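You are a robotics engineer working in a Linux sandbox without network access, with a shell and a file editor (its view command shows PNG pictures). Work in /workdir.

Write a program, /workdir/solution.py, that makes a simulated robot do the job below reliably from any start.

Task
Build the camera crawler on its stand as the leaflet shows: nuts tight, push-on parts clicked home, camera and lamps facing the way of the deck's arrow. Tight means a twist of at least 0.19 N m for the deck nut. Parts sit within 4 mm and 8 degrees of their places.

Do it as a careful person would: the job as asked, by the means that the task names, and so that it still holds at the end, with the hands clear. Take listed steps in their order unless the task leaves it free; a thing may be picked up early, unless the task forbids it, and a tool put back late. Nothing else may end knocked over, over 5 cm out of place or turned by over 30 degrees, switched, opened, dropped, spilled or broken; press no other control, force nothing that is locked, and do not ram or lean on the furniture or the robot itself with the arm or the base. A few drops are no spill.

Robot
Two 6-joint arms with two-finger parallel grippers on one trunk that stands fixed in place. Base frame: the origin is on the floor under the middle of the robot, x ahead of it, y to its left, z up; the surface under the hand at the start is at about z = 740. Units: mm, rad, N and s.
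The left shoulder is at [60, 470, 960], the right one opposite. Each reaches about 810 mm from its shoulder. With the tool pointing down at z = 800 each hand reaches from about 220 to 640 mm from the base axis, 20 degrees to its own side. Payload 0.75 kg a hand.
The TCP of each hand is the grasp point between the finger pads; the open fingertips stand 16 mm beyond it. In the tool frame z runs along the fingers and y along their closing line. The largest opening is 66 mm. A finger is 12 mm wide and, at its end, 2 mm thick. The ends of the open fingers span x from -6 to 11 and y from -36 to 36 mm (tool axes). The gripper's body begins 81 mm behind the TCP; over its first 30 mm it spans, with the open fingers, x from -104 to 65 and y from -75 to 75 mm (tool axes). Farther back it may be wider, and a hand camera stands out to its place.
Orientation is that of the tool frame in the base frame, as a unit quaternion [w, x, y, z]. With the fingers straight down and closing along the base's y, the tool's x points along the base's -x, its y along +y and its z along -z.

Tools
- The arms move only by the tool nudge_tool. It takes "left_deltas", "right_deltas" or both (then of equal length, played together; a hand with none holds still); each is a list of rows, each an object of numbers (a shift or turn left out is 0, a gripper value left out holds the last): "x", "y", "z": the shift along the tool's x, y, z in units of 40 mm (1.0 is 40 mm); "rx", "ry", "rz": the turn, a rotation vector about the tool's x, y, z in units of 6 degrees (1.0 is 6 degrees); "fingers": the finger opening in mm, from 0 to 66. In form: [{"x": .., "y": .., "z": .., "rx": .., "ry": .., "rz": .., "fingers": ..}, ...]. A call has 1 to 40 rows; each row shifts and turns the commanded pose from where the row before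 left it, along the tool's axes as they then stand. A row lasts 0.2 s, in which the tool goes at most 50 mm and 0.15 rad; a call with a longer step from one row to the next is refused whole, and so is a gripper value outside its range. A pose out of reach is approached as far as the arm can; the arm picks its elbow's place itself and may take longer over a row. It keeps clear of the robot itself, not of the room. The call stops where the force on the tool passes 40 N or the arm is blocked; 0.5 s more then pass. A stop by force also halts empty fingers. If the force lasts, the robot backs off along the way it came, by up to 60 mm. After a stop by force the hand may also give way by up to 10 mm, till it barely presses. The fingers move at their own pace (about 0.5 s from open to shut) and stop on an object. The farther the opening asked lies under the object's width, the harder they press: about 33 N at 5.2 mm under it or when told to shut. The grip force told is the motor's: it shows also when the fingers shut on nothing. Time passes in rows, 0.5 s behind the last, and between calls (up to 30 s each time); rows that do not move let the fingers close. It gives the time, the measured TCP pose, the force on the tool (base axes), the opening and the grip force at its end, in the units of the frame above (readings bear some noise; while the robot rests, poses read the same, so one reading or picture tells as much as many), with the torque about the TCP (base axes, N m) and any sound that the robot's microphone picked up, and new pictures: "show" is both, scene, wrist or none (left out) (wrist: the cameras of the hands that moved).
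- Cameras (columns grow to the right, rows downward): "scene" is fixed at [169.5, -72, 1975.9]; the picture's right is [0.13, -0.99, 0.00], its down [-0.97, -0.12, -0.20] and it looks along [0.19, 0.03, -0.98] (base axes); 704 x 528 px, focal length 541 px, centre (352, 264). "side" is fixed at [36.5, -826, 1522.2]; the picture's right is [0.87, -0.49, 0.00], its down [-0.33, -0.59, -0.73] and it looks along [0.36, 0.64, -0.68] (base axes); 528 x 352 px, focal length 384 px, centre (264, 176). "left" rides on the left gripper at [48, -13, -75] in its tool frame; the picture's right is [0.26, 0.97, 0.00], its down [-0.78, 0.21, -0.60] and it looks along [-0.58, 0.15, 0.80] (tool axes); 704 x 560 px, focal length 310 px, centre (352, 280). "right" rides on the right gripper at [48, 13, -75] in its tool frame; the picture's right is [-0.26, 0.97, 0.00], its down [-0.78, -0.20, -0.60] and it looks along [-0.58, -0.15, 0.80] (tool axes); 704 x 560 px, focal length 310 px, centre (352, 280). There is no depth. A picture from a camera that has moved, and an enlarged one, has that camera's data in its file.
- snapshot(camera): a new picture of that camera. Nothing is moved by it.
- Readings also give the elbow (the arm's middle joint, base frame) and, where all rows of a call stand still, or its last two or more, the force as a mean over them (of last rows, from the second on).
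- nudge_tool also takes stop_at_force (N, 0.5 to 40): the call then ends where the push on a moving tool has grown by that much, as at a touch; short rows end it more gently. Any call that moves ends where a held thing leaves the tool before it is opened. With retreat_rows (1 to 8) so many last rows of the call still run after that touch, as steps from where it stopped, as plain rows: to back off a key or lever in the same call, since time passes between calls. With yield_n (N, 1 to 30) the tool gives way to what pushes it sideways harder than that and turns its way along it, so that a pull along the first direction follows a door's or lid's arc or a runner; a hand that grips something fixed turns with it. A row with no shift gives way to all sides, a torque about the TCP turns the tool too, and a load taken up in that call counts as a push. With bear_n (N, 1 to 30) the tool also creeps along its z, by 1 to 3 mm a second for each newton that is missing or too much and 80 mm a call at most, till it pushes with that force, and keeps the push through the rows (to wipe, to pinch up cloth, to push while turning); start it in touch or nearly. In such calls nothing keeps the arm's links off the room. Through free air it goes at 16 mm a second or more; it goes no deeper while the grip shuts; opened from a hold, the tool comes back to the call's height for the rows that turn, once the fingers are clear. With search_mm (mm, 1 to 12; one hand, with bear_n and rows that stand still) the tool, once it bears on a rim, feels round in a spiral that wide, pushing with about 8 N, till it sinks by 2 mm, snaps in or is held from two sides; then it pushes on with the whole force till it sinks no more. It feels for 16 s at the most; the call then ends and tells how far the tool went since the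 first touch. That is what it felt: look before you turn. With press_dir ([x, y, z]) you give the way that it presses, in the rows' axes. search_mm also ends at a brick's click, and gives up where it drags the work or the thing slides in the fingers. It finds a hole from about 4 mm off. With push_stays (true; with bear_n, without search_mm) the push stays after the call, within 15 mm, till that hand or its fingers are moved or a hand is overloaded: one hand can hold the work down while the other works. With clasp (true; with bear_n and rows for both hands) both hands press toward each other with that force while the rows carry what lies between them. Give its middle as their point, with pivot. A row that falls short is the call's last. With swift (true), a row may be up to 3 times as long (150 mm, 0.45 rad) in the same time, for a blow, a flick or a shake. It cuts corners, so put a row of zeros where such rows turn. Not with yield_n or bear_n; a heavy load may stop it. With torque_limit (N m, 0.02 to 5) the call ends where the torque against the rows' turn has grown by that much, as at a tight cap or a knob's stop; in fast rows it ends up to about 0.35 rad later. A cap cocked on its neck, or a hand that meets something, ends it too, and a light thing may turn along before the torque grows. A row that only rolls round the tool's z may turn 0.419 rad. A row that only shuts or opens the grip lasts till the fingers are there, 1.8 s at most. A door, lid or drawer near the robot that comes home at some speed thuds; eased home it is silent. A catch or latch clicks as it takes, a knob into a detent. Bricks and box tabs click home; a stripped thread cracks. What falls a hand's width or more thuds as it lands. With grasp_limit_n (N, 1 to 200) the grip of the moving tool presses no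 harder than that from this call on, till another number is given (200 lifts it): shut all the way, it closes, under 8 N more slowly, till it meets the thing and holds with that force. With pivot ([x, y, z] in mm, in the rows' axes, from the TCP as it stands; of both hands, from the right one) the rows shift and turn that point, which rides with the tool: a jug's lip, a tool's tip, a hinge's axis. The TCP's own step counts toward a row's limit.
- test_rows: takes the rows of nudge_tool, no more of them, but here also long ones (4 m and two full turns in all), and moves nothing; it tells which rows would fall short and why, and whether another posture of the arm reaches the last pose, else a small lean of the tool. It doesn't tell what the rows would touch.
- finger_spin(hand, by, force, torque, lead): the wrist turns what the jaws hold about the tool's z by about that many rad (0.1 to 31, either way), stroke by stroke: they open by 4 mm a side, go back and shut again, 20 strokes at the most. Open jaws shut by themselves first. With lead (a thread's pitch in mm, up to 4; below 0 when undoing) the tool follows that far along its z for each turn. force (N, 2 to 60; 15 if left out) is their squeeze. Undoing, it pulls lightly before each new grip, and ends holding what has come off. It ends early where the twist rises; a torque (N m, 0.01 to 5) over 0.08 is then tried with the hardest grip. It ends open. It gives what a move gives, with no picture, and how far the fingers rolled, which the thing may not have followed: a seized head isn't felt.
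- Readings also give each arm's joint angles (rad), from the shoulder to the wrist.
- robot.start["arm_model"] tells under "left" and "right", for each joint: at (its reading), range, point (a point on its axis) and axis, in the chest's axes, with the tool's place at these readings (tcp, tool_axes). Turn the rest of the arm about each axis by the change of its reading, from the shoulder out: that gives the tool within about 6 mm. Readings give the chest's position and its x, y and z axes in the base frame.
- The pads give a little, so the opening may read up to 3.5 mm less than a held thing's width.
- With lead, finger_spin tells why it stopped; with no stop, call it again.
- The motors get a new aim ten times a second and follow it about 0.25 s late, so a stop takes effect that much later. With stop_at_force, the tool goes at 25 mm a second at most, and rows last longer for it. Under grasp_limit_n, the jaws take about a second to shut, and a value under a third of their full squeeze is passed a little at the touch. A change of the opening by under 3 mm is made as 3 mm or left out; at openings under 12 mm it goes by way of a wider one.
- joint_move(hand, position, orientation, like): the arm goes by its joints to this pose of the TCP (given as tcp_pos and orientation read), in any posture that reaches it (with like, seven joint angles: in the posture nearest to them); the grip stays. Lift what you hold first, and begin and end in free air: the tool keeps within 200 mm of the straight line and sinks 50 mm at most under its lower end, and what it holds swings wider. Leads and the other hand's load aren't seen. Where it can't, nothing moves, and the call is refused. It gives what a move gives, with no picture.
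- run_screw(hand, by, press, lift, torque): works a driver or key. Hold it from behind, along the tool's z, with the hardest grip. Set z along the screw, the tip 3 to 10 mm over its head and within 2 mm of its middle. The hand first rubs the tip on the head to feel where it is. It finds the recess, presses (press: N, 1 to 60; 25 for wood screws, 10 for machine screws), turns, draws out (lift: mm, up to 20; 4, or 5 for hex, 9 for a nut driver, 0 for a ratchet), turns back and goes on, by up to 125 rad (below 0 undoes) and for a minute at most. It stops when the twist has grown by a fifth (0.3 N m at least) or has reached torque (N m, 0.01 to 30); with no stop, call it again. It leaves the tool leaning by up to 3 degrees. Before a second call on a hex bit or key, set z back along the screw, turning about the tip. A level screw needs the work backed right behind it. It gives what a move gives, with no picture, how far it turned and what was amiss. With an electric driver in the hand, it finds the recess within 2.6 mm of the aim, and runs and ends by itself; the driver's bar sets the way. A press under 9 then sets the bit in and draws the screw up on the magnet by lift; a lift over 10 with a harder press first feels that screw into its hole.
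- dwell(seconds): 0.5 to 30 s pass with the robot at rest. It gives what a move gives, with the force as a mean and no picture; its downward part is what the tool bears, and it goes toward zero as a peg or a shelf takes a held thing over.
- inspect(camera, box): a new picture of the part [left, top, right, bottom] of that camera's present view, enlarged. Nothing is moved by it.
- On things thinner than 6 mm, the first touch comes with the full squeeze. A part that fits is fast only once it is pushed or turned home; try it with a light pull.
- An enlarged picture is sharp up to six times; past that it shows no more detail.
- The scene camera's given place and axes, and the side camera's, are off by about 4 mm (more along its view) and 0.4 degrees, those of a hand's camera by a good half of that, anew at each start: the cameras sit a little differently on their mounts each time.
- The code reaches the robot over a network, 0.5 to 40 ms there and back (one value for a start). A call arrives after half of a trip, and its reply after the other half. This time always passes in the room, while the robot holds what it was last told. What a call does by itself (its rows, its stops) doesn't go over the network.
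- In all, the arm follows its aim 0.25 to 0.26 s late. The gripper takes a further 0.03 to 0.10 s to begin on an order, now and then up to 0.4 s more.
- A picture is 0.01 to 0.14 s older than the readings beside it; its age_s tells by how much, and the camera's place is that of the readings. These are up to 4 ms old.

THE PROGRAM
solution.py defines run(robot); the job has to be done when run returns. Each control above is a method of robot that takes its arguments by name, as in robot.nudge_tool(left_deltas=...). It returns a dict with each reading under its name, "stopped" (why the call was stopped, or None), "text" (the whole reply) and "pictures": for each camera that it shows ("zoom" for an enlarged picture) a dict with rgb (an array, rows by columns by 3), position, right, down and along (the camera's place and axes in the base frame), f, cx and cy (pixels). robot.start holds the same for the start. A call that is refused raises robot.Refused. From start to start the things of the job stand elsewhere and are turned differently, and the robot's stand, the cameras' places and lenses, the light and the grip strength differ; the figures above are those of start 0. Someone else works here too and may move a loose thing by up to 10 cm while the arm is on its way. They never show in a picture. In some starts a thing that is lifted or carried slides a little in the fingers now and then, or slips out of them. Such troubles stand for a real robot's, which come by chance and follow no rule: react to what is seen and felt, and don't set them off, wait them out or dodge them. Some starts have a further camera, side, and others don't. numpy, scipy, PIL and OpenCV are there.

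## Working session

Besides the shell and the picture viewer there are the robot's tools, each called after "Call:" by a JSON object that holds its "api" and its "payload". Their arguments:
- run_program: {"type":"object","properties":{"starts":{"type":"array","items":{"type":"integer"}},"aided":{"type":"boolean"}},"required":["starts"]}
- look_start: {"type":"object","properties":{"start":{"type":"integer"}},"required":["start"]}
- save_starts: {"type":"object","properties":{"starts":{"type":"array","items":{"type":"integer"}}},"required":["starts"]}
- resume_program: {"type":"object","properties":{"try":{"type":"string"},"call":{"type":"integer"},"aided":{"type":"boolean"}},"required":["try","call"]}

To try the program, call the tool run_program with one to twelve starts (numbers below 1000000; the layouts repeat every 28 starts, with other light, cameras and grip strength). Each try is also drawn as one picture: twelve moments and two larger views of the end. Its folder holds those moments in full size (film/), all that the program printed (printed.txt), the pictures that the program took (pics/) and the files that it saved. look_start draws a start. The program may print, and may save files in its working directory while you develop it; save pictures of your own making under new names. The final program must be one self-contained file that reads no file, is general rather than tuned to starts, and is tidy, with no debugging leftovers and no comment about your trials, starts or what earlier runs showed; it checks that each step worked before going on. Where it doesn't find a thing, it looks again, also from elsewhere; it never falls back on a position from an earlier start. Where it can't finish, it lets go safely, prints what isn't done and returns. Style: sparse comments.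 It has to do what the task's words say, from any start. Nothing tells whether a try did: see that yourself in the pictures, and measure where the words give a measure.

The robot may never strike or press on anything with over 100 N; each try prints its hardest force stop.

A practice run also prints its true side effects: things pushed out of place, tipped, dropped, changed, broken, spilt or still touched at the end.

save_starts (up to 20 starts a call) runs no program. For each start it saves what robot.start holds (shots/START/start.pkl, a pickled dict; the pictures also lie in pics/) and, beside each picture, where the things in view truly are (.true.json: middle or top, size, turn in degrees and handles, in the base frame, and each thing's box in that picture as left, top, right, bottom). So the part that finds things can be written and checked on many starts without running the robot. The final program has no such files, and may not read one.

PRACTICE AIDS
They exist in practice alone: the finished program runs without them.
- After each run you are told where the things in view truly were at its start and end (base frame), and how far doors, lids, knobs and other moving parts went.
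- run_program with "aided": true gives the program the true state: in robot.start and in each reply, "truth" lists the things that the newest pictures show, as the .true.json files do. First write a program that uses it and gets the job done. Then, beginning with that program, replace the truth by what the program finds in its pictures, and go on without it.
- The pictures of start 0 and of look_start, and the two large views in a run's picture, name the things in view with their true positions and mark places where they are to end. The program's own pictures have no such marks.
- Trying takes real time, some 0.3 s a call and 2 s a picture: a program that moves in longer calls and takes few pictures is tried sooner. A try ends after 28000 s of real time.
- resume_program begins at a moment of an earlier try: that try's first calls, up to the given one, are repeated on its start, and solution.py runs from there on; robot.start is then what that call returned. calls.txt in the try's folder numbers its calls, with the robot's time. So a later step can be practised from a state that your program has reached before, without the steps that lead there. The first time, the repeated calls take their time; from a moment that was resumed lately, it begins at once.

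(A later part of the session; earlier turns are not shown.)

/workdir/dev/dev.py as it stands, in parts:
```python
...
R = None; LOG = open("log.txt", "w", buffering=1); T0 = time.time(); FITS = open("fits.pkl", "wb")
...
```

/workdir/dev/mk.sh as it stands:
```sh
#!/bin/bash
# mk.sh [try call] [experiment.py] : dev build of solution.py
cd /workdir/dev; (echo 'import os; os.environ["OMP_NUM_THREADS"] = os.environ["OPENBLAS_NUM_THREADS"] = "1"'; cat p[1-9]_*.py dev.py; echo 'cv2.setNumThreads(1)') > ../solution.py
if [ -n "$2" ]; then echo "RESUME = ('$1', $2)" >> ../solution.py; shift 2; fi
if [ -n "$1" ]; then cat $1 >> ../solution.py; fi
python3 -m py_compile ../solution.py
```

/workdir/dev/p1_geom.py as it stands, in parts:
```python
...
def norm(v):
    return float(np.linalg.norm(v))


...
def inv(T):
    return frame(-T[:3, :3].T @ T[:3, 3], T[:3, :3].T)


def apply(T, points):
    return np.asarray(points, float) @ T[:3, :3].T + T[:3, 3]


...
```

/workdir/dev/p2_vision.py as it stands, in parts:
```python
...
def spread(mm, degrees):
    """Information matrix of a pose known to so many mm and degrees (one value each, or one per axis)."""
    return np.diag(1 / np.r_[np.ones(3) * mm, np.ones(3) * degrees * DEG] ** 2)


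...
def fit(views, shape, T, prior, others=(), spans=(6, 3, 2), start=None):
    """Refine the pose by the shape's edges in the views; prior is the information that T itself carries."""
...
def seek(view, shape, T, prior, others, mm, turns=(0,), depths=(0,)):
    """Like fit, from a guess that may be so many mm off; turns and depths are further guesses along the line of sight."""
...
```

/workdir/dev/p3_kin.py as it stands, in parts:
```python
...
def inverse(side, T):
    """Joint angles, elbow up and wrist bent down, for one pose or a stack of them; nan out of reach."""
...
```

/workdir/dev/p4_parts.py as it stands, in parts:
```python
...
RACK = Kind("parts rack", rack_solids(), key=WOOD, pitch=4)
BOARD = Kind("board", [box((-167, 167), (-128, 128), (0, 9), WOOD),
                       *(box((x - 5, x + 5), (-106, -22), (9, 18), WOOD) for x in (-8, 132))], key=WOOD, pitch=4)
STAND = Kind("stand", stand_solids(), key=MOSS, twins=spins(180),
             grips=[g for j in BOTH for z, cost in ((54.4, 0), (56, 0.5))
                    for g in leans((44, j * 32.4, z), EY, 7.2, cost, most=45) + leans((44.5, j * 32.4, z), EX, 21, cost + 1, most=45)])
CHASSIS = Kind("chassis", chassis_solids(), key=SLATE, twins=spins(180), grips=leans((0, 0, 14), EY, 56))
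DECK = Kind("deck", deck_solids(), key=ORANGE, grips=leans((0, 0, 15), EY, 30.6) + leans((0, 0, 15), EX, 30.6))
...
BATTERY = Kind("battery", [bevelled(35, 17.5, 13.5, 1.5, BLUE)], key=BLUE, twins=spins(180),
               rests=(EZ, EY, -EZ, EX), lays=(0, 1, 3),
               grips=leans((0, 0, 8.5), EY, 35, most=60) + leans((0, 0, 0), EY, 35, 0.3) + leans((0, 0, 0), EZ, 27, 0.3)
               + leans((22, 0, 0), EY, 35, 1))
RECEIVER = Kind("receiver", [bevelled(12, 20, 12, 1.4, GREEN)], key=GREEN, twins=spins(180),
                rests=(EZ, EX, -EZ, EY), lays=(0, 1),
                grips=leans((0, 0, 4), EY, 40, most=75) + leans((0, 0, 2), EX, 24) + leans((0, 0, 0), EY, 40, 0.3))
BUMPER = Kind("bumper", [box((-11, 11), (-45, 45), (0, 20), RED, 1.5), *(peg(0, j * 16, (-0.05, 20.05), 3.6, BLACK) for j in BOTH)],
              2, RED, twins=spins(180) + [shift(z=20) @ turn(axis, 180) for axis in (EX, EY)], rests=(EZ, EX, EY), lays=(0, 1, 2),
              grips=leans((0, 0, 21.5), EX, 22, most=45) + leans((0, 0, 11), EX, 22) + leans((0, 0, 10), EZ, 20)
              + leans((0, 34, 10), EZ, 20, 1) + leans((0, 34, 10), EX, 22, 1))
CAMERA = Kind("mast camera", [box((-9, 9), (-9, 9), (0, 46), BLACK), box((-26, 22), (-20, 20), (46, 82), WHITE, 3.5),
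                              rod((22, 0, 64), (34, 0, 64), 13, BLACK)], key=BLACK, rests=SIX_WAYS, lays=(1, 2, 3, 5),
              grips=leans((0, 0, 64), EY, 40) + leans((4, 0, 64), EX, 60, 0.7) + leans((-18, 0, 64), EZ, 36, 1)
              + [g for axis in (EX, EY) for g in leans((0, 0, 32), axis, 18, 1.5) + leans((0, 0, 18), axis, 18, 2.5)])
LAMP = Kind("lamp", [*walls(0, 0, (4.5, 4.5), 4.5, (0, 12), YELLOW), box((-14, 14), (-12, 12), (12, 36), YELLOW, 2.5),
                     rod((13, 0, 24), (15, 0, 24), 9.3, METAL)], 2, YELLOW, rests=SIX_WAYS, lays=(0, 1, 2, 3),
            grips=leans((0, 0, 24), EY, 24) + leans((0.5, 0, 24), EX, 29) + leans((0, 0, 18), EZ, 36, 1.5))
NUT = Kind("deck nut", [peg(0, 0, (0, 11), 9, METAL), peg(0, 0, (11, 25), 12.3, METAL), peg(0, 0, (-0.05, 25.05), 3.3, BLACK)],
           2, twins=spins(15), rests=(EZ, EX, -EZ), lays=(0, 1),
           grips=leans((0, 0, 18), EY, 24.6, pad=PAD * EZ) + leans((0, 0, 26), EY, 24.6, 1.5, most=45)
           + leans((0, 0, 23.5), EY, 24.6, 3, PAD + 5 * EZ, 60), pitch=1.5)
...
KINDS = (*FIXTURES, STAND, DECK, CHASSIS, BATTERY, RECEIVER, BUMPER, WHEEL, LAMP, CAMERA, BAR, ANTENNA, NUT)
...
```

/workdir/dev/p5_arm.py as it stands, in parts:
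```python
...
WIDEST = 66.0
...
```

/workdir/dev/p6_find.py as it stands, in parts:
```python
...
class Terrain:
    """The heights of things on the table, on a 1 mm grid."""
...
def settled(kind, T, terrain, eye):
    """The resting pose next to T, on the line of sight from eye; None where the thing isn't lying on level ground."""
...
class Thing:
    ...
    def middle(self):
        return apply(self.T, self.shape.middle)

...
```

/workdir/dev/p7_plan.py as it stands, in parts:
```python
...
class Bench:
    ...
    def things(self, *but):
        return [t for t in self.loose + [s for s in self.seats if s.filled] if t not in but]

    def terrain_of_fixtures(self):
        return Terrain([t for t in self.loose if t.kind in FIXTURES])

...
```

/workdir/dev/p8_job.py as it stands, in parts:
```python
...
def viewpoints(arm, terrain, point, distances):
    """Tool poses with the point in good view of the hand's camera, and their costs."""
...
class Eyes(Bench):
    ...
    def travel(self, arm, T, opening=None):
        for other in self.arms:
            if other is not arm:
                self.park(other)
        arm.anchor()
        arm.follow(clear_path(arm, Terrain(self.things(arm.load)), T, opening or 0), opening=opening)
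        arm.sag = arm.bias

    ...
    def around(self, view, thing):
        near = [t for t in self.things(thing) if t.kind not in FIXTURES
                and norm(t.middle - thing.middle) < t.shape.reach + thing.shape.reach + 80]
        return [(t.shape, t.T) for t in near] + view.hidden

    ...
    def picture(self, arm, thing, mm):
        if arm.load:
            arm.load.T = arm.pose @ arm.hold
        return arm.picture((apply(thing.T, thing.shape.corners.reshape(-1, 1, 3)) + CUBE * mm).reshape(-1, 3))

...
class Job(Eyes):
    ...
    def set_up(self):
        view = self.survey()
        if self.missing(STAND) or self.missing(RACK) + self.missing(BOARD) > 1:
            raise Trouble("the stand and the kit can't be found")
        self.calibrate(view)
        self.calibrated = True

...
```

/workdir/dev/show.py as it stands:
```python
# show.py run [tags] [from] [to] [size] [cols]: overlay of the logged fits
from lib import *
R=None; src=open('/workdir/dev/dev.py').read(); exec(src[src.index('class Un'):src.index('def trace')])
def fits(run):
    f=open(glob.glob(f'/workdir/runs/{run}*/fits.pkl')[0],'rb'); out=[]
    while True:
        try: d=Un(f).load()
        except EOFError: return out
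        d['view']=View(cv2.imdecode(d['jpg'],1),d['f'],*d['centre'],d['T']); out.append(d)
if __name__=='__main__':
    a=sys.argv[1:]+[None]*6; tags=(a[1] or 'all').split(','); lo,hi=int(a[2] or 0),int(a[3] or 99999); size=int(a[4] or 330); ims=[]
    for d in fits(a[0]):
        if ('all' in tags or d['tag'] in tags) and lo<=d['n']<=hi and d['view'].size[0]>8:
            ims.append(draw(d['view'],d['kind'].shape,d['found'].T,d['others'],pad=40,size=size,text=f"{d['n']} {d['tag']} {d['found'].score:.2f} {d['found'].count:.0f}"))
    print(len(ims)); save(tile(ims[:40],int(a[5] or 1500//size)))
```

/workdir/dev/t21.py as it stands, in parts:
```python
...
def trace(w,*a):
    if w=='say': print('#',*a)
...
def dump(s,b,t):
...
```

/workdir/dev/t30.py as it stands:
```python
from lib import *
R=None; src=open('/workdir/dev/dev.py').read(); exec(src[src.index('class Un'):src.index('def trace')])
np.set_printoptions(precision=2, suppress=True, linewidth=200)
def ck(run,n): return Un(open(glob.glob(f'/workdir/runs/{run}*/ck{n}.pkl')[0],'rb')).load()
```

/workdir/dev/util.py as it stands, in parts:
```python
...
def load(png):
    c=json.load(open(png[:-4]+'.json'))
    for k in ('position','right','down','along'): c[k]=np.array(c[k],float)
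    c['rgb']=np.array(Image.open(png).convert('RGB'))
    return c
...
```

```bash
cd /workdir/dev; sed -n 95,291p p2_vision.py
```

```text
def cast(things, eye, rays):
    """Depth, paint and normal of the nearest of (shape, pose) pairs along each ray of a camera at eye."""
    depth, paint, normal = np.full(len(rays), 1e4), np.full(len(rays), ANY), np.tile(eye[2, :3], (len(rays), 1))
    if len(rays):
        lo, hi, back = rays.min(0)[:2], rays.max(0)[:2], inv(eye)
        for shape, T in things:
            T = back @ T
            c = apply(T, shape.middle)
            if c[2] > 1.5 * shape.reach:
                uv = c[:2] / c[2]
                if norm(uv - np.clip(uv, lo, hi)) > shape.reach * (1 + norm(uv)) / (c[2] - shape.reach):
                    continue
            d, p, n = shape.cast(T, rays)
            k = d < depth
            depth[k], paint[k], normal[k] = d[k], p[k], n[k]
    return depth, paint, normal


Outline = namedtuple("Outline", "points across paints shades weight")


def crests(edges, eye):
    """Where the edge points appear from eye: round edges and tubes show their outermost line."""
    sight = unit(eye - edges[:, :3])
    side = unit(np.cross(edges[:, 3:6], sight))
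    n1, n2, rounding, radius = edges[:, 6:9], edges[:, 9:12], edges[:, 12:13], edges[:, 13:]
    facing = 1 * ((n1 * sight).sum(1) > 0) + ((n2 * sight).sum(1) > 0)
    facing[radius[:, 0] != 0] = 1
    out = np.where(radius != 0, side * np.sign(radius), unit(n1 + n2))
    sharp = edges[:, :3] + side * radius
    crest = np.where((facing == 1)[:, None], side * np.sign((side * out).sum(1))[:, None], out)
    return sharp + rounding * (crest - n1 - n2), sharp + 0.06 * out, side, facing, np.abs((edges[:, 3:6] * sight).sum(1))


def outline(view, shape, T, others=(), most=900):
    """The shape's edge points that the view should show, with the paint and brightness on either side."""
    C = inv(view.T) @ T
    points, outside, side, facing, lean = crests(shape.edges, inv(C)[:3, 3])
    c = apply(C, outside)
    k = np.flatnonzero((facing > 0) & (c[:, 2] > 15) & (lean < 0.97) & view.shows(apply(T, points), 4))
    k = k[np.unique(np.linspace(0, len(k) - 1, min(len(k), 2 * most)).astype(int))] if len(k) else k
    things = [(shape, T), *others]
    k = k[cast(things, view.T, c[k] / c[k, 2:])[0] > c[k, 2] - 0.8]
    across = unit((side[k] @ C[:3, :3].T)[:, :2])
    rays, step = c[k] / c[k, 2:], np.c_[across, np.zeros(len(k))] * 1.3 / view.f
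    depth, paints, normals = (a.reshape(2, len(k), *a.shape[1:]) for a in cast(things, view.T, np.r_[rays - step, rays + step]))
    glancing = np.abs((normals * unit(rays)).sum(-1)) < 0.25
    paints = np.where(glancing & (paints == BLUE), ANY, paints)
    crease = (normals[0] * normals[1]).sum(1) < 0.85
    jump = np.abs(depth[0] - depth[1]) > 4 + 8 * c[k, 2] / view.f
    weight = np.where(paints[0] != paints[1], 1.0, np.where(crease, 0.6, 0.3 * jump))
    weight *= np.where((facing[k] == 2) & (shape.edges[k, 12] > 0), 0.4, 1) * (paints != FINGER).all(0)
    weight *= np.sqrt(1 - lean[k] ** 2)
    shades = COLOURS.mean(1)[paints] * (0.68 + 0.32 * normals @ view.T[2, :3])
    keep = weight > 0
    return Outline(points[k][keep], across[keep], paints.T[keep], shades.T[keep], weight[keep])


def likeness(line, a, b):
    """From 0 to 1: how much the colours a and b, on the two sides of each edge point, look like that edge."""
    la, lb = a.mean(-1), b.mean(-1)
    ta, tb = tint(a), tint(b)
    step = (lb - la) / (0.5 * (la + lb) + 20)
    contrast = np.sqrt(step ** 2 + 2 * ((tb - ta) ** 2).sum(-1))
    score = contrast ** 2 / (contrast ** 2 + 0.1 ** 2)

    def match(t, paint):
        own = TINTS[paint][:, None]
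        own = own * np.clip((t * own).sum(-1) / ((own * own).sum(-1) + 1e-6), 0.75, 1)[..., None]
        return np.exp(-0.5 * (((t - own) ** 2).sum(-1) / TOLERANCE[paint][:, None] ** 2) ** 2)

    pa, pb = line.paints.T
    for own, other, t in ((pa, pb, ta), (pb, pa, tb)):
        score *= 0.06 + 0.94 * match(t, own)
        score *= 1 - 0.85 * ((own != other) & (other <= BLUE))[:, None] * match(t, other) * (1 - match(t, own) * (own != ANY)[:, None])
    expected = np.log(line.shades[:, 1] / line.shades[:, 0])
    shiny, vivid = (line.paints == METAL).any(1), (line.paints <= BLUE).any(1) & (pa != pb)
    sure = np.clip((np.abs(expected) - np.where(shiny | vivid, 0.8, 0.2)) * 3, 0, 0.9)
    return score * (1 - sure[:, None] * (step * np.sign(expected)[:, None] < 0)), contrast


def edge_choices(view, line, T, span):
    """For each edge point the three best edges across it: their offsets in pixels and their likeness."""
    uv = view.pixels(apply(T, line.points))
    t = np.arange(-span - 2, span + 3.0)
    along = line.across[:, ::-1] * (1, -1)
    at = uv[:, None] + t[:, None] * line.across[:, None]
    strip = sum(view.sample(at + s * along[:, None]) for s in (-1.2, 0, 1.2)) / 3
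    slope = np.linalg.norm(strip[:, 2:] - strip[:, :-2], axis=2)
    left, mid, right = slope[:, :-2], slope[:, 1:-1], slope[:, 2:]
    score = likeness(line, strip[:, :-4], strip[:, 4:])[0] * ((mid >= left) & (mid > right))
    offset = t[2:-2] + np.clip(0.5 * (left - right) / np.minimum(left - 2 * mid + right, -1e-6), -0.5, 0.5)
    best = np.argsort(-score, axis=1)[:, :3]
    return (uv * line.across).sum(1)[:, None] + np.take_along_axis(offset, best, 1), np.take_along_axis(score, best, 1)


def best_shift(view, line, T, span):
    """The shift in pixels at which the outline fits best, and how well."""
    k = np.unique(np.linspace(0, len(line.weight) - 1, 160).astype(int))
    line = Outline(*(a[k] for a in line))
    steps = np.array([s for s in itertools.product(range(-span, span + 1), repeat=2) if norm(s) <= span + 0.5], float)
    at = view.pixels(apply(T, line.points))[:, None] + steps
    score = line.weight @ likeness(line, *(view.sample(at + s * line.across[:, None]) for s in (-1.1, 1.1)))[0]
    score /= line.weight.sum()
    best = np.argmax(score * (1 - 0.15 * (steps ** 2).sum(1) / span ** 2))
    return steps[best], float(score[best])


def spread(mm, degrees):
    """Information matrix of a pose known to so many mm and degrees (one value each, or one per axis)."""
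    return np.diag(1 / np.r_[np.ones(3) * mm, np.ones(3) * degrees * DEG] ** 2)


Fit = namedtuple("Fit", "T score count info")


def fit(views, shape, T, prior, others=(), spans=(6, 3, 2), start=None):
    """Refine the pose by the shape's edges in the views; prior is the information that T itself carries."""
    guess, T = T, T if start is None else start
    score, count, info = 0.0, 0.0, prior
    for span in spans:
        seen = []
        for view in views:
            line = outline(view, shape, T, others(view) if callable(others) else others)
            if len(line.weight) > 3:
                seen.append((view, line, *edge_choices(view, line, T, span)))
        if not seen:
            return Fit(T, 0.0, 0.0, prior)
        for width in np.geomspace(span * 0.7, max(span * 0.25, 0.6), 4):
            info, pull, hits, count = prior.copy(), prior @ gap(T, guess), 0.0, 0.0
            for view, line, places, scores in seen:
                world = apply(T, line.points)
                c = apply(inv(view.T), world)
                misses = places - (view.pixels(world) * line.across).sum(1)[:, None]
                odds = scores * np.exp(-0.5 * (misses / width) ** 2)
                pick = odds.argmax(1)[:, None]
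                miss, w = np.take_along_axis(misses, pick, 1)[:, 0], odds.max(1) * line.weight
                g = np.c_[line.across, -(line.across * c[:, :2]).sum(1) / c[:, 2]] * view.f / c[:, 2:] @ view.T[:3, :3].T
                J = np.c_[g, np.cross(world - T[:3, 3], g)]
                trust = w / (1 + len(w) / 150) / (width ** 2 + (0.25 / view.grain(T[:3, 3])) ** 2)
                info += J.T @ (J * trust[:, None])
                pull += J.T @ (miss * trust)
                slack = max(1.0, 0.5 / view.grain(T[:3, 3]))
                hits += line.weight @ (scores * np.exp(-0.5 * (misses / slack) ** 2)).max(1)
                count += line.weight.sum()
            T = moved(T, np.linalg.solve(info, pull))
            score = hits / count
    return Fit(T, float(score), float(count), info)


def seek(view, shape, T, prior, others, mm, turns=(0,), depths=(0,)):
    """Like fit, from a guess that may be so many mm off; turns and depths are further guesses along the line of sight."""
    middle = apply(T, shape.middle)
    view = view.cut(middle, 1.5 * shape.reach + 2 * mm + 10)
    fine, sight = view.grain(middle), unit(middle - view.T[:3, 3])
    rough = view.shrunk(mm / 11 / fine)
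    grain, best = rough.grain(middle), Fit(T, 0.0, 0.0, prior)
    for degrees, depth in itertools.product(turns, depths):
        start = frame(middle + sight * depth, rot(sight * degrees * DEG)) @ shift(*-middle) @ T
        line = outline(rough, shape, start, others)
        if len(line.weight) > 7:
            step = best_shift(rough, line, start, int(np.ceil(mm / grain)))[0]
            start = moved(start, np.r_[rough.T[:3, :2] @ step * grain, 0, 0, 0])
            best = max(best, fit([rough], shape, T, prior, others, (4, 3), start), key=lambda f: f.score)
    while best.count and grain > 1.2 * fine:
        grain = max(grain / 2.5, fine)
        best = fit([view.shrunk(grain / fine)], shape, T, prior, others, (5, 3), best.T)
    return best


def white_balance(view):
    """Gains that give the table its usual grey."""
    x, y = np.mgrid[330:680:5, -450:700:5].reshape(2, -1)
    points = np.c_[x, y, np.full(len(x), TABLE)]
    points = points[view.shows(points, 3)]
    if len(points) < 200:
        return np.ones(3)
    rgb = view.sample(view.pixels(points))
    rgb = rgb[np.linalg.norm(tint(rgb) - tint(TABLE_GREY), axis=1) < 0.17]
    if len(rgb) < 100:
        return np.ones(3)
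    level = rgb.mean(1)
    return TABLE_GREY / np.median(rgb[level > 0.6 * np.percentile(level, 85)], axis=0)


def mosaic(whole, tiles):
    """One large view made of enlarged pictures from the same camera."""
    k = tiles[0].f / whole.f
    rgb = cv2.resize(whole.rgb, None, fx=k, fy=k, interpolation=cv2.INTER_LINEAR)
    for tile in tiles:
        a = tiles[0].f / tile.f
        M = np.c_[np.eye(2) * a, k * whole.centre - 0.5 - a * (tile.centre - 0.5)]
        where = cv2.warpAffine(np.full(tile.rgb.shape[:2], 255, np.uint8), M, rgb.shape[1::-1]) == 255
        part = cv2.warpAffine(tile.rgb, M, rgb.shape[1::-1], flags=cv2.INTER_CUBIC, borderMode=cv2.BORDER_REPLICATE)[where]
        rgb[where] = np.clip(part * (rgb[where].mean(0) / part.mean(0)), 0, 255)
    return View(rgb, whole.f * k, *(whole.centre * k), whole.T)
```

```bash
cd /workdir; ls dev
```

```text
allplan.sh
base0.py
brief.sh
data.py
dev.py
e1.py
e2.py
e3.py
ed.py
exp0.py
lib.py
mk.sh
mont.py
o10.pkl
o10r.pkl
o9.pkl
obs_scene.pkl
old
old2
old3
old4
p1_geom.py
p2_vision.py
p3_kin.py
p4_parts.py
p5_arm.py
p6_find.py
p7_plan.py
p8_job.py
par.json
pl.sh
pm.py
s2.py
show.py
stats.py
t1.py
t10.py
t11.py
t12.py
t13.py
t14.py
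t15.py
t16.py
t17.py
t17.sh
t18.py
t19.py
t2.py
t20.py
t21.py
t22.py
t23.py
t24.py
t25.py
t26.py
t27.py
t28.py
t29.py
t3.py
t30.py
t31.py
t32.py
t33.py
t34.py
t35.py
t36.py
t4.py
t5.py
t6.py
t7.py
t8.py
t9.py
tr.sh
tune2.py
util.py
x.py
x1.py
```

```bash
cd /workdir/dev; cat > t40.py <<'E'
# height error of free fits of lying parts
from t30 import *
from show import fits
import sys
out=[]
for run in sys.argv[1:]:
    n0=min(int(os.path.basename(f)[2:-4]) for f in glob.glob(f'/workdir/runs/{run}*/ck*.pkl')); job=ck(run,n0); ter=job.terrain_of_fixtures()
    for d in fits(run):
        if d['tag']=='look' and d['view'].size[0]>8 and d['found'].score>0.4 and d['kind'] in (BATTERY,RECEIVER,BUMPER,CAMERA,LAMP,NUT,DECK,CHASSIS,STAND):
            v,k=d['view'],d['kind']; T=settled(k,d['found'].T,ter,v.T[:3,3])
            if T is None: continue
            f=fit([v],k.shape,T,spread((15,15,10),(1,1,5)),d['others'],(8,6,3,2),start=d['found'].T)
            f=fit([v],k.shape,T,spread((15,15,10),(1,1,5)),d['others'],(6,3,2),start=f.T)
            if f.score<0.5: continue
            # which arm
            arm=min(job.arms,key=lambda a:np.nan_to_num(abs(inverse(a.side,v.T@inv(a.mount))[3]),nan=9)+ (0 if (d['others'] is None) else 0))
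            qs={a.side:inverse(a.side,v.T@inv(a.mount)) for a in job.arms}
            ok=[s for s in qs if not np.isnan(qs[s]).any()]
            dz=f.T[2,3]-T[2,3]
            print(run[-4:],d['n'],k.name[:6],f"{f.score:.2f} dz {dz:5.1f}",apply(T,k.shape.middle).round(), 'dist',round(norm(apply(T,k.shape.middle)-v.T[:3,3])),[(s[0],qs[s].round(1).tolist()) for s in ok])
E
python3 t40.py 037_start1008 037_start1009 > /tmp/a1.txt & python3 t40.py 037_start1010 037_start1012 037_start1014 > /tmp/a2.txt; wait; cat /tmp/a1.txt /tmp/a2.txt | awk '{k=$1 $3 $8 $9; if(k!=p) print; p=k}' | cut -c1-150 | head -120
```

```text
1008 99 mast c 0.78 dz  -1.2 [ 474. -164.  760.] dist 154 [('r', [0.6, 0.7, 1.3, 0.0, 1.1, 2.1])]
1008 121 deck n 0.88 dz   0.2 [ 313. -167.  753.] dist 153 [('r', [0.9, 0.4, 1.9, -0.0, 0.9, 0.1])]
1008 751 bumper 0.55 dz  -2.3 [ 402. -545.  750.] dist 150 [('r', [-0.3, 0.6, 1.6, 0.1, 1.4, -2.9])]
1008 835 deck n 0.67 dz  -3.8 [ 477. -610.  753.] dist 144 [('r', [-0.3, 0.5, 1.7, -0.0, 1.0, -0.1])]
1008 964 deck n 0.73 dz  -5.3 [ 686. -304.  753.] dist 140 [('r', [0.2, 0.9, 1.1, 0.3, 0.7, -0.5])]
1008 991 deck n 0.72 dz  -4.8 [ 687. -304.  753.] dist 139 [('r', [0.2, 0.9, 1.1, 0.3, 0.7, -0.5])]
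1008 997 deck n 0.70 dz  -5.0 [ 686. -302.  753.] dist 137 [('r', [0.3, 0.9, 1.1, -0.2, 0.7, 0.5])]
1008 1145 receiv 0.74 dz   0.7 [311. 340. 761.] dist 151 [('l', [-0.5, 0.1, 2.3, 0.0, 0.7, -0.1])]
1008 1179 mast c 0.77 dz  -2.5 [ 359. -410.  768.] dist 169 [('r', [-0.5, 0.1, 2.6, 1.2, 0.8, 0.6])]
1008 1224 lamp 0.67 dz  -5.0 [ 534. -554.  752.] dist 132 [('r', [-0.5, 0.9, 1.1, 0.7, 1.6, -2.3])]
1008 1226 lamp 0.62 dz  -5.5 [ 532. -550.  752.] dist 173 [('r', [-0.4, 0.5, 1.7, 0.6, 0.8, -1.4])]
1008 1228 lamp 0.64 dz  -4.9 [ 537. -546.  752.] dist 129 [('r', [-0.0, 0.9, 1.0, -0.3, 1.5, 1.7])]
1008 1230 lamp 0.70 dz  -5.6 [ 533. -547.  752.] dist 134 [('r', [-0.2, 0.5, 1.8, 0.0, 0.6, -0.0])]
1008 1247 lamp 0.52 dz  -5.1 [ 533. -555.  752.] dist 129 [('r', [-0.5, 0.9, 1.1, 0.6, 1.6, -2.3])]
1008 1279 lamp 0.76 dz  -4.8 [ 432. -604.  758.] dist 163 [('r', [-0.6, 0.4, 1.8, 0.4, 1.0, -2.0])]
1008 1281 lamp 0.58 dz  -5.5 [ 434. -601.  758.] dist 153 [('r', [-0.3, 0.4, 1.9, -0.0, 0.9, 1.7])]
1008 1283 lamp 0.72 dz  -5.9 [ 433. -602.  758.] dist 151 [('r', [-0.3, 0.4, 1.9, -0.0, 0.9, -1.4])]
1008 1326 lamp 0.78 dz  -4.4 [ 433. -600.  758.] dist 144 [('r', [-0.2, 0.4, 1.8, -0.3, 1.0, 2.1])]
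1008 1391 lamp 0.73 dz  -4.8 [ 495. -595.  752.] dist 129 [('r', [-0.1, 1.1, 0.8, -0.4, 1.9, 2.5])]
1008 1393 lamp 0.64 dz  -5.4 [ 488. -597.  752.] dist 133 [('r', [-0.3, 0.4, 1.9, -0.0, 0.5, 0.0])]
1008 1395 lamp 0.66 dz  -5.1 [ 490. -601.  752.] dist 132 [('r', [-0.5, 0.6, 1.6, 0.4, 1.0, -2.0])]
1008 1398 lamp 0.63 dz  -4.8 [ 495. -597.  752.] dist 130 [('r', [-0.1, 1.1, 0.7, -0.4, 2.0, 2.6])]
1008 1415 lamp 0.73 dz  -4.5 [ 495. -596.  752.] dist 127 [('r', [-0.1, 1.1, 0.8, -0.4, 2.0, 2.6])]
1008 1417 lamp 0.65 dz  -7.4 [ 488. -595.  752.] dist 298 [('r', [0.1, 0.1, 2.0, -0.5, 1.1, 0.7])]
1008 1419 lamp 0.64 dz  -5.2 [ 489. -597.  752.] dist 125 [('r', [-0.3, 0.5, 1.9, -0.0, 0.5, 0.0])]
1008 1421 lamp 0.66 dz  -5.1 [ 490. -601.  752.] dist 129 [('r', [-0.4, 0.6, 1.6, 0.4, 1.0, -2.0])]
1008 1424 lamp 0.71 dz  -4.8 [ 495. -596.  752.] dist 132 [('r', [-0.1, 1.1, 0.7, -0.4, 2.0, 2.6])]
1008 1441 lamp 0.73 dz  -4.9 [ 496. -596.  752.] dist 125 [('r', [-0.1, 1.1, 0.8, -0.4, 2.0, 2.6])]
1008 1443 lamp 0.66 dz  -5.6 [ 488. -597.  752.] dist 133 [('r', [-0.3, 0.4, 1.9, -0.0, 0.5, 0.0])]
1008 1445 lamp 0.66 dz  -4.9 [ 490. -600.  752.] dist 129 [('r', [-0.5, 0.6, 1.6, 0.4, 1.0, -2.0])]
1008 1448 lamp 0.69 dz  -4.9 [ 496. -596.  752.] dist 129 [('r', [-0.1, 1.1, 0.7, -0.4, 2.0, 2.6])]
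1008 1474 lamp 0.70 dz  -4.4 [ 495. -596.  752.] dist 128 [('r', [-0.1, 1.1, 0.8, -0.4, 2.0, 2.6])]
1008 1476 lamp 0.66 dz  -7.1 [ 489. -596.  752.] dist 296 [('r', [0.1, 0.1, 1.9, -0.5, 1.1, 0.7])]
1008 1478 lamp 0.74 dz  -4.6 [ 495. -596.  752.] dist 129 [('r', [-0.1, 1.1, 0.7, -0.4, 2.0, 2.6])]
1008 1480 lamp 0.64 dz  -5.2 [ 488. -597.  752.] dist 133 [('r', [-0.3, 0.4, 1.9, -0.0, 0.5, 0.0])]
1008 1482 lamp 0.66 dz  -5.3 [ 489. -601.  752.] dist 129 [('r', [-0.5, 0.6, 1.6, 0.4, 1.0, -2.0])]
1008 1485 lamp 0.70 dz  -4.7 [ 495. -596.  752.] dist 129 [('r', [-0.1, 1.1, 0.7, -0.4, 2.0, 2.6])]
1008 1502 lamp 0.69 dz  -4.7 [ 495. -595.  752.] dist 128 [('r', [-0.1, 1.1, 0.8, -0.4, 2.0, 2.6])]
1008 1504 lamp 0.65 dz  -6.7 [ 489. -595.  752.] dist 298 [('r', [0.1, 0.1, 2.0, -0.5, 1.1, 0.7])]
1008 1506 lamp 0.63 dz  -4.9 [ 489. -597.  752.] dist 130 [('r', [-0.3, 0.4, 1.9, -0.0, 0.6, -0.0])]
1008 1508 lamp 0.66 dz  -5.0 [ 490. -600.  752.] dist 130 [('r', [-0.5, 0.6, 1.6, 0.4, 1.0, -2.0])]
1008 1525 lamp 0.73 dz  -4.6 [ 495. -596.  752.] dist 123 [('r', [-0.1, 1.1, 0.8, -0.4, 2.0, 2.6])]
1008 1528 lamp 0.63 dz  -4.5 [ 491. -602.  752.] dist 128 [('r', [-0.4, 0.8, 1.3, 0.3, 1.4, -2.6])]
1008 1530 lamp 0.64 dz  -5.5 [ 488. -597.  752.] dist 131 [('r', [-0.3, 0.4, 1.9, 0.0, 0.5, -0.0])]
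1008 1547 lamp 0.74 dz  -4.4 [ 495. -596.  752.] dist 124 [('r', [-0.1, 1.1, 0.8, -0.4, 2.0, 2.6])]
1008 1549 lamp 0.66 dz  -6.7 [ 489. -596.  752.] dist 298 [('r', [0.1, 0.1, 1.9, -0.5, 1.1, 0.7])]
1008 1551 lamp 0.71 dz  -5.0 [ 496. -596.  752.] dist 129 [('r', [-0.1, 1.1, 0.8, -0.4, 2.0, 2.6])]
1008 1554 lamp 0.63 dz  -4.5 [ 491. -602.  752.] dist 126 [('r', [-0.4, 0.8, 1.4, 0.3, 1.4, -2.6])]
1008 1556 lamp 0.65 dz  -5.4 [ 488. -597.  752.] dist 132 [('r', [-0.3, 0.4, 1.9, -0.0, 0.5, 0.0])]
1008 1582 lamp 0.73 dz  -4.5 [ 495. -596.  752.] dist 128 [('r', [-0.1, 1.1, 0.7, -0.4, 2.0, 2.6])]
1008 1584 lamp 0.65 dz  -7.2 [ 488. -596.  752.] dist 298 [('r', [0.1, 0.1, 2.0, -0.5, 1.1, 0.7])]
1008 1586 lamp 0.73 dz  -4.8 [ 495. -596.  752.] dist 125 [('r', [-0.1, 1.1, 0.8, -0.4, 2.0, 2.6])]
1008 1588 lamp 0.65 dz  -5.4 [ 488. -597.  752.] dist 135 [('r', [-0.3, 0.4, 1.9, -0.0, 0.5, 0.0])]
1008 1590 lamp 0.67 dz  -5.1 [ 489. -601.  752.] dist 128 [('r', [-0.5, 0.6, 1.6, 0.4, 1.0, -2.0])]
1008 1607 lamp 0.70 dz  -4.8 [ 496. -595.  752.] dist 124 [('r', [-0.1, 1.1, 0.8, -0.4, 2.0, 2.6])]
1008 1609 lamp 0.65 dz  -6.6 [ 489. -596.  752.] dist 297 [('r', [0.1, 0.1, 2.0, -0.5, 1.1, 0.7])]
1008 1611 lamp 0.63 dz  -5.3 [ 488. -597.  752.] dist 125 [('r', [-0.3, 0.5, 1.9, -0.0, 0.5, 0.0])]
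1008 1613 lamp 0.65 dz  -5.1 [ 490. -601.  752.] dist 129 [('r', [-0.4, 0.6, 1.6, 0.4, 1.0, -2.0])]
1008 1616 lamp 0.70 dz  -4.9 [ 496. -596.  752.] dist 130 [('r', [-0.1, 1.2, 0.7, -0.4, 2.0, 2.6])]
1009 47 lamp 0.64 dz  -1.3 [ 453. -108.  752.] dist 150 [('r', [0.7, 0.8, 1.1, 0.0, 1.2, 0.1])]
1009 73 deck n 0.86 dz  -1.4 [ 357. -106.  753.] dist 157 [('r', [0.9, 0.6, 1.5, -0.0, 1.0, -0.2])]
1009 356 batter 0.94 dz   0.1 [370. 257. 762.] dist 167 [('l', [-0.7, 0.4, 1.8, 0.2, 1.1, 0.7])]
1009 395 bumper 0.74 dz  -2.1 [ 525. -505.  750.] dist 169 [('r', [-0.1, 0.6, 1.5, -0.0, 1.1, -1.1])]
1009 446 bumper 0.55 dz   0.0 [ 297. -326.  759.] dist 174 [('r', [0.6, 0.0, 2.3, 0.0, 0.8, -0.9])]
1009 518 deck n 0.66 dz  -1.8 [ 572. -573.  753.] dist 152 [('r', [-0.2, 0.8, 1.2, -0.0, 1.2, 0.1])]
1009 630 deck n 0.85 dz  -1.4 [544. -67. 753.] dist 145 [('r', [0.5, 1.1, 0.6, 0.5, 1.3, -1.4])]
1009 762 receiv 0.75 dz   0.1 [310. 314. 760.] dist 136 [('l', [-0.9, 0.5, 1.9, 0.5, 1.4, -2.7])]
1009 846 lamp 0.64 dz  -3.4 [ 467. -586.  752.] dist 148 [('r', [-0.4, 1.2, 0.7, 0.1, 2.1, 0.2])]
1009 912 lamp 0.63 dz  -5.2 [ 563. -531.  758.] dist 158 [('r', [-0.1, 0.7, 1.3, 0.0, 1.1, -0.1])]
1010 87 receiv 0.63 dz   1.0 [364.  18. 752.] dist 150 [('l', [-1.0, 0.8, 1.1, -0.0, 1.2, -0.7]), ('r', [1.0, 1.0, 0.7, -0.0, 1.4, 0.7])]
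1010 153 bumper 0.67 dz  -0.7 [ 341. -391.  750.] dist 172 [('r', [0.3, 0.1, 2.3, 0.0, 0.8, -1.4])]
1010 176 bumper 0.56 dz   1.8 [369.  -2. 750.] dist 169 [('l', [-1.0, 0.9, 0.9, 0.0, 1.4, 0.6]), ('r', [1.0, 0.9, 1.0, 0.0, 1.3, 2.0])]
1010 202 mast c 0.78 dz  -4.2 [ 685. -367.  760.] dist 160 [('r', [0.0, 1.0, 0.7, 0.2, 1.3, 2.1])]
1010 224 mast c 0.79 dz   1.0 [361.   2. 760.] dist 172 [('l', [-1.0, 0.8, 1.1, 0.0, 1.3, -0.5]), ('r', [1.0, 0.9, 1.0, 0.0, 1.3, 1.0])]
1010 245 lamp 0.54 dz   0.3 [312.  70. 752.] dist 148 [('l', [-0.7, 1.0, 1.0, -0.6, 1.7, 2.3])]
1010 273 lamp 0.69 dz  -2.5 [ 490. -373.  752.] dist 150 [('r', [0.2, 0.4, 2.0, 0.1, 0.6, -0.1])]
1010 295 lamp 0.65 dz   0.4 [407.   1. 752.] dist 138 [('l', [-1.2, 0.8, 1.4, 1.0, 0.9, -1.8]), ('r', [1.2, 0.8, 1.4, -1.0, 0.9, 1.3])]
1010 709 batter 0.87 dz  -0.2 [416. 375. 762.] dist 163 [('l', [-0.3, 0.3, 2.0, -0.0, 0.9, 1.3])]
1010 746 bumper 0.79 dz  -1.4 [357. 633. 750.] dist 173 [('l', [0.5, 0.2, 2.1, 0.0, 0.8, -0.0])]
1010 784 bumper 0.65 dz  -0.8 [ 373. -223.  759.] dist 171 [('r', [0.7, 0.4, 1.8, -0.0, 1.0, 0.0])]
1010 861 deck n 0.75 dz  -2.3 [ 434. -417.  753.] dist 150 [('r', [0.1, 0.4, 2.0, 0.0, 0.8, -0.1])]
1010 984 deck n 0.73 dz  -1.1 [ 422. -310.  761.] dist 149 [('r', [0.7, 0.3, 2.1, -0.8, 0.7, 1.9])]
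1010 1106 receiv 0.72 dz   0.7 [ 372. -130.  761.] dist 149 [('r', [0.9, 0.4, 1.8, -0.1, 0.7, 0.4])]
1010 1143 mast c 0.81 dz  -2.2 [599. 491. 768.] dist 166 [('l', [0.4, 1.0, 0.8, -0.7, 1.6, -1.1])]
1010 1179 lamp 0.78 dz  -1.0 [427. 757. 752.] dist 152 [('l', [0.6, 1.1, 0.7, 0.1, 1.8, 0.2])]
1010 1181 lamp 0.65 dz  -1.9 [427. 756. 752.] dist 174 [('l', [0.5, 0.6, 1.5, 0.4, 1.2, -1.2])]
1010 1183 lamp 0.72 dz  -3.5 [427. 757. 752.] dist 158 [('l', [0.6, 1.1, 0.7, 0.1, 1.9, 0.2])]
1010 1230 lamp 0.67 dz  -1.7 [426. 756. 752.] dist 146 [('l', [0.7, 0.6, 1.5, 0.0, 1.0, 0.2])]
1010 1263 lamp 0.58 dz  -2.9 [427. 757. 752.] dist 149 [('l', [0.7, 0.6, 1.6, 0.0, 1.0, -2.9])]
1010 1318 lamp 0.54 dz  -0.9 [327. 238. 752.] dist 135 [('l', [-0.3, 0.5, 1.9, -0.8, 1.2, 2.5])]
1010 1320 lamp 0.70 dz  -1.4 [327. 237. 752.] dist 234 [('l', [-1.1, 0.2, 1.9, 0.4, 1.2, -2.1])]
1010 1343 lamp 0.50 dz  -1.7 [503. 529. 760.] dist 154 [('l', [0.5, 0.6, 1.8, -1.0, 1.0, -0.9])]
1012 60 deck n 0.88 dz  -0.7 [401. -12. 753.] dist 157 [('l', [-1.0, 1.1, 0.6, -0.0, 1.5, -1.2]), ('r', [0.9, 0.9, 0.9, 0.0, 1.3, 0.1])]
1012 145 bumper 0.71 dz  -0.5 [ 776. -478.  750.] dist 140 [('r', [0.0, 1.0, 0.9, -0.4, 0.5, 0.6])]
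1012 169 bumper 0.83 dz  -0.8 [539.  12. 750.] dist 165 [('l', [-0.6, 1.1, 0.7, -0.5, 1.1, -2.0])]
1012 491 bumper 0.74 dz  -0.6 [430. 611. 750.] dist 167 [('l', [0.4, 0.3, 1.9, -0.0, 0.9, -0.1])]
1012 628 deck n 0.82 dz  -0.5 [ 378. -281.  761.] dist 147 [('r', [0.6, 0.4, 1.9, -0.0, 0.9, 0.1])]
1012 681 deck n 0.65 dz  -0.7 [ 500. -561.  753.] dist 144 [('r', [-0.1, 0.5, 1.8, -0.3, 0.8, 1.2])]
1014 71 mast c 0.82 dz  -0.9 [ 485. -202.  769.] dist 161 [('r', [0.7, 0.8, 1.0, -0.2, 1.5, 2.4])]
1014 92 mast c 0.79 dz  -0.5 [350.  71. 760.] dist 169 [('l', [-0.9, 0.6, 1.5, -0.0, 1.1, 0.7])]
1014 115 lamp 0.63 dz  -4.6 [ 650. -113.  752.] dist 140 [('r', [0.6, 1.0, 0.8, -0.1, 0.8, -2.9])]
1014 119 lamp 0.61 dz  -2.1 [ 648. -114.  752.] dist 127 [('r', [0.5, 1.0, 0.8, 0.0, 0.8, -0.0])]
1014 121 lamp 0.58 dz  -2.7 [ 650. -114.  752.] dist 130 [('r', [0.4, 1.0, 0.9, 0.6, 0.8, -2.1])]
1014 140 lamp 0.56 dz  -2.7 [ 649. -114.  752.] dist 292 [('r', [0.9, 0.7, 1.1, -0.6, 1.0, 2.2])]
1014 142 lamp 0.77 dz  -1.6 [ 650. -114.  752.] dist 147 [('r', [0.6, 1.1, 0.7, -0.3, 0.9, -2.5])]
1014 144 lamp 0.66 dz  -1.4 [ 649. -114.  752.] dist 121 [('r', [0.7, 1.0, 1.0, -0.7, 0.6, 1.0])]
1014 169 lamp 0.66 dz  -2.3 [374. 144. 752.] dist 151 [('l', [-0.8, 0.5, 1.7, 0.0, 1.0, 0.8])]
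1014 536 batter 0.94 dz   0.4 [402. 288. 762.] dist 165 [('l', [-0.6, 0.4, 1.8, 0.2, 1.1, 0.9])]
1014 576 bumper 0.73 dz  -2.3 [ 553. -514.  750.] dist 164 [('r', [-0.1, 0.6, 1.4, 0.0, 1.1, 0.5])]
1014 611 bumper 0.76 dz  -1.1 [ 350. -532.  750.] dist 164 [('r', [-0.0, 0.1, 2.3, -0.4, 0.8, 1.9])]
1014 725 deck n 0.86 dz  -0.9 [ 316. -293.  753.] dist 148 [('r', [0.6, 0.2, 2.2, 0.0, 0.7, 0.1])]
1014 853 deck n 0.87 dz  -1.5 [ 338. -369.  761.] dist 151 [('r', [0.4, 0.3, 2.1, -0.0, 1.1, -0.1])]
```

```bash
cd /workdir/dev; cat > x.py <<'E'
def EXPERIMENT(job):
    job.set_up()
    rng = np.random.default_rng(1); out = []
    good = [t for t in job.loose if t.kind in (STAND, RACK, BOARD, CHASSIS, DECK, BATTERY, RECEIVER, CAMERA, BUMPER, NUT)]
    prior = spread(25, 6)
    for arm in job.arms:
        for target in sorted(good, key=lambda t: t.middle[1]):
            if target.kind in (RACK, BOARD): continue
            poses, costs = viewpoints(arm, Terrain(job.things()), target.middle, np.add((130, 200), target.shape.reach * 0.7))
            if len(poses) < 3: continue
            taken = []
            for n in range(4 if target.shape.reach > 60 else 2):
                q = inverse(arm.side, poses) * (1, 1, 1, 1, 1, 0.5)
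                i = np.argmax(np.min([np.linalg.norm(q - p, axis=1) for p in taken] or [0 * costs], 0) - 0.3 * costs)
                taken.append(q[i])
                try: job.travel(arm, poses[i], WIDEST)
                except Trouble: continue
                view = job.picture(arm, target, 15)
                found = seek(view, target.shape, target.T, prior, job.around(view, target), 10)
                trace("fit", "look", view, target, found)
                if found.score > 0.35:
                    out.append(dict(side=arm.side, joints=view.joints, thing=job.loose.index(target), seen=inv(view.T) @ found.T, info=found.info - 0.9 * prior, eye=view.T, score=found.score))
    pickle.dump(dict(out=out, things=[(KINDS.index(t.kind), t.T) for t in job.loose], arms={a.side: (a.offsets, a.mount, a.told_mount) for a in job.arms}, model=R.start["arm_model"]), open("cal.pkl", "wb"))
E
./mk.sh x.py; python3 - <<'E'
import pickle
s=pickle.load(open('/workdir/shots/0/start.pkl','rb')); import pprint; pprint.pprint(s['arm_model']['right'],width=200)
E
```

```text
{'at': [0.69063, 0.05986, 0.0, 1.3919, 0.00157, 1.70868, 0.68644],
 'axis': [[0.0, 0.0, 1.0], [-0.637, 0.7708, 0.0], [0.0, 0.0, 0.0], [-0.637, 0.7708, 0.0], [0.7654, 0.6325, 0.1188], [-0.6372, 0.7707, 0.0016], [-0.0155, -0.0107, -0.9998]],
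 'point': [[60.0, -470.0, -48.0], [60.0, -470.0, 0.0], [60.0, -470.0, 0.0], [119.6, -420.7, 295.9], [272.7, -294.2, 319.7], [349.3, -231.0, 331.6], [347.6, -232.1, 226.8]],
 'range': [[-3.05433, 3.05433], [-1.81514, 1.22173], [0.0, 0.0], [0.03491, 3.10669], [-3.05433, 3.05433], [-1.8326, 2.19911], [-3.05433, 3.05433]],
 'slides': [False, False, False, False, False, False, False],
 'tcp': [346.2, -233.1, 131.8],
 'tool_axes': [[-0.9999, -0.0035, 0.0148], [-0.0037, 0.9999, -0.0107], [-0.0147, -0.0107, -0.9998]]}
```

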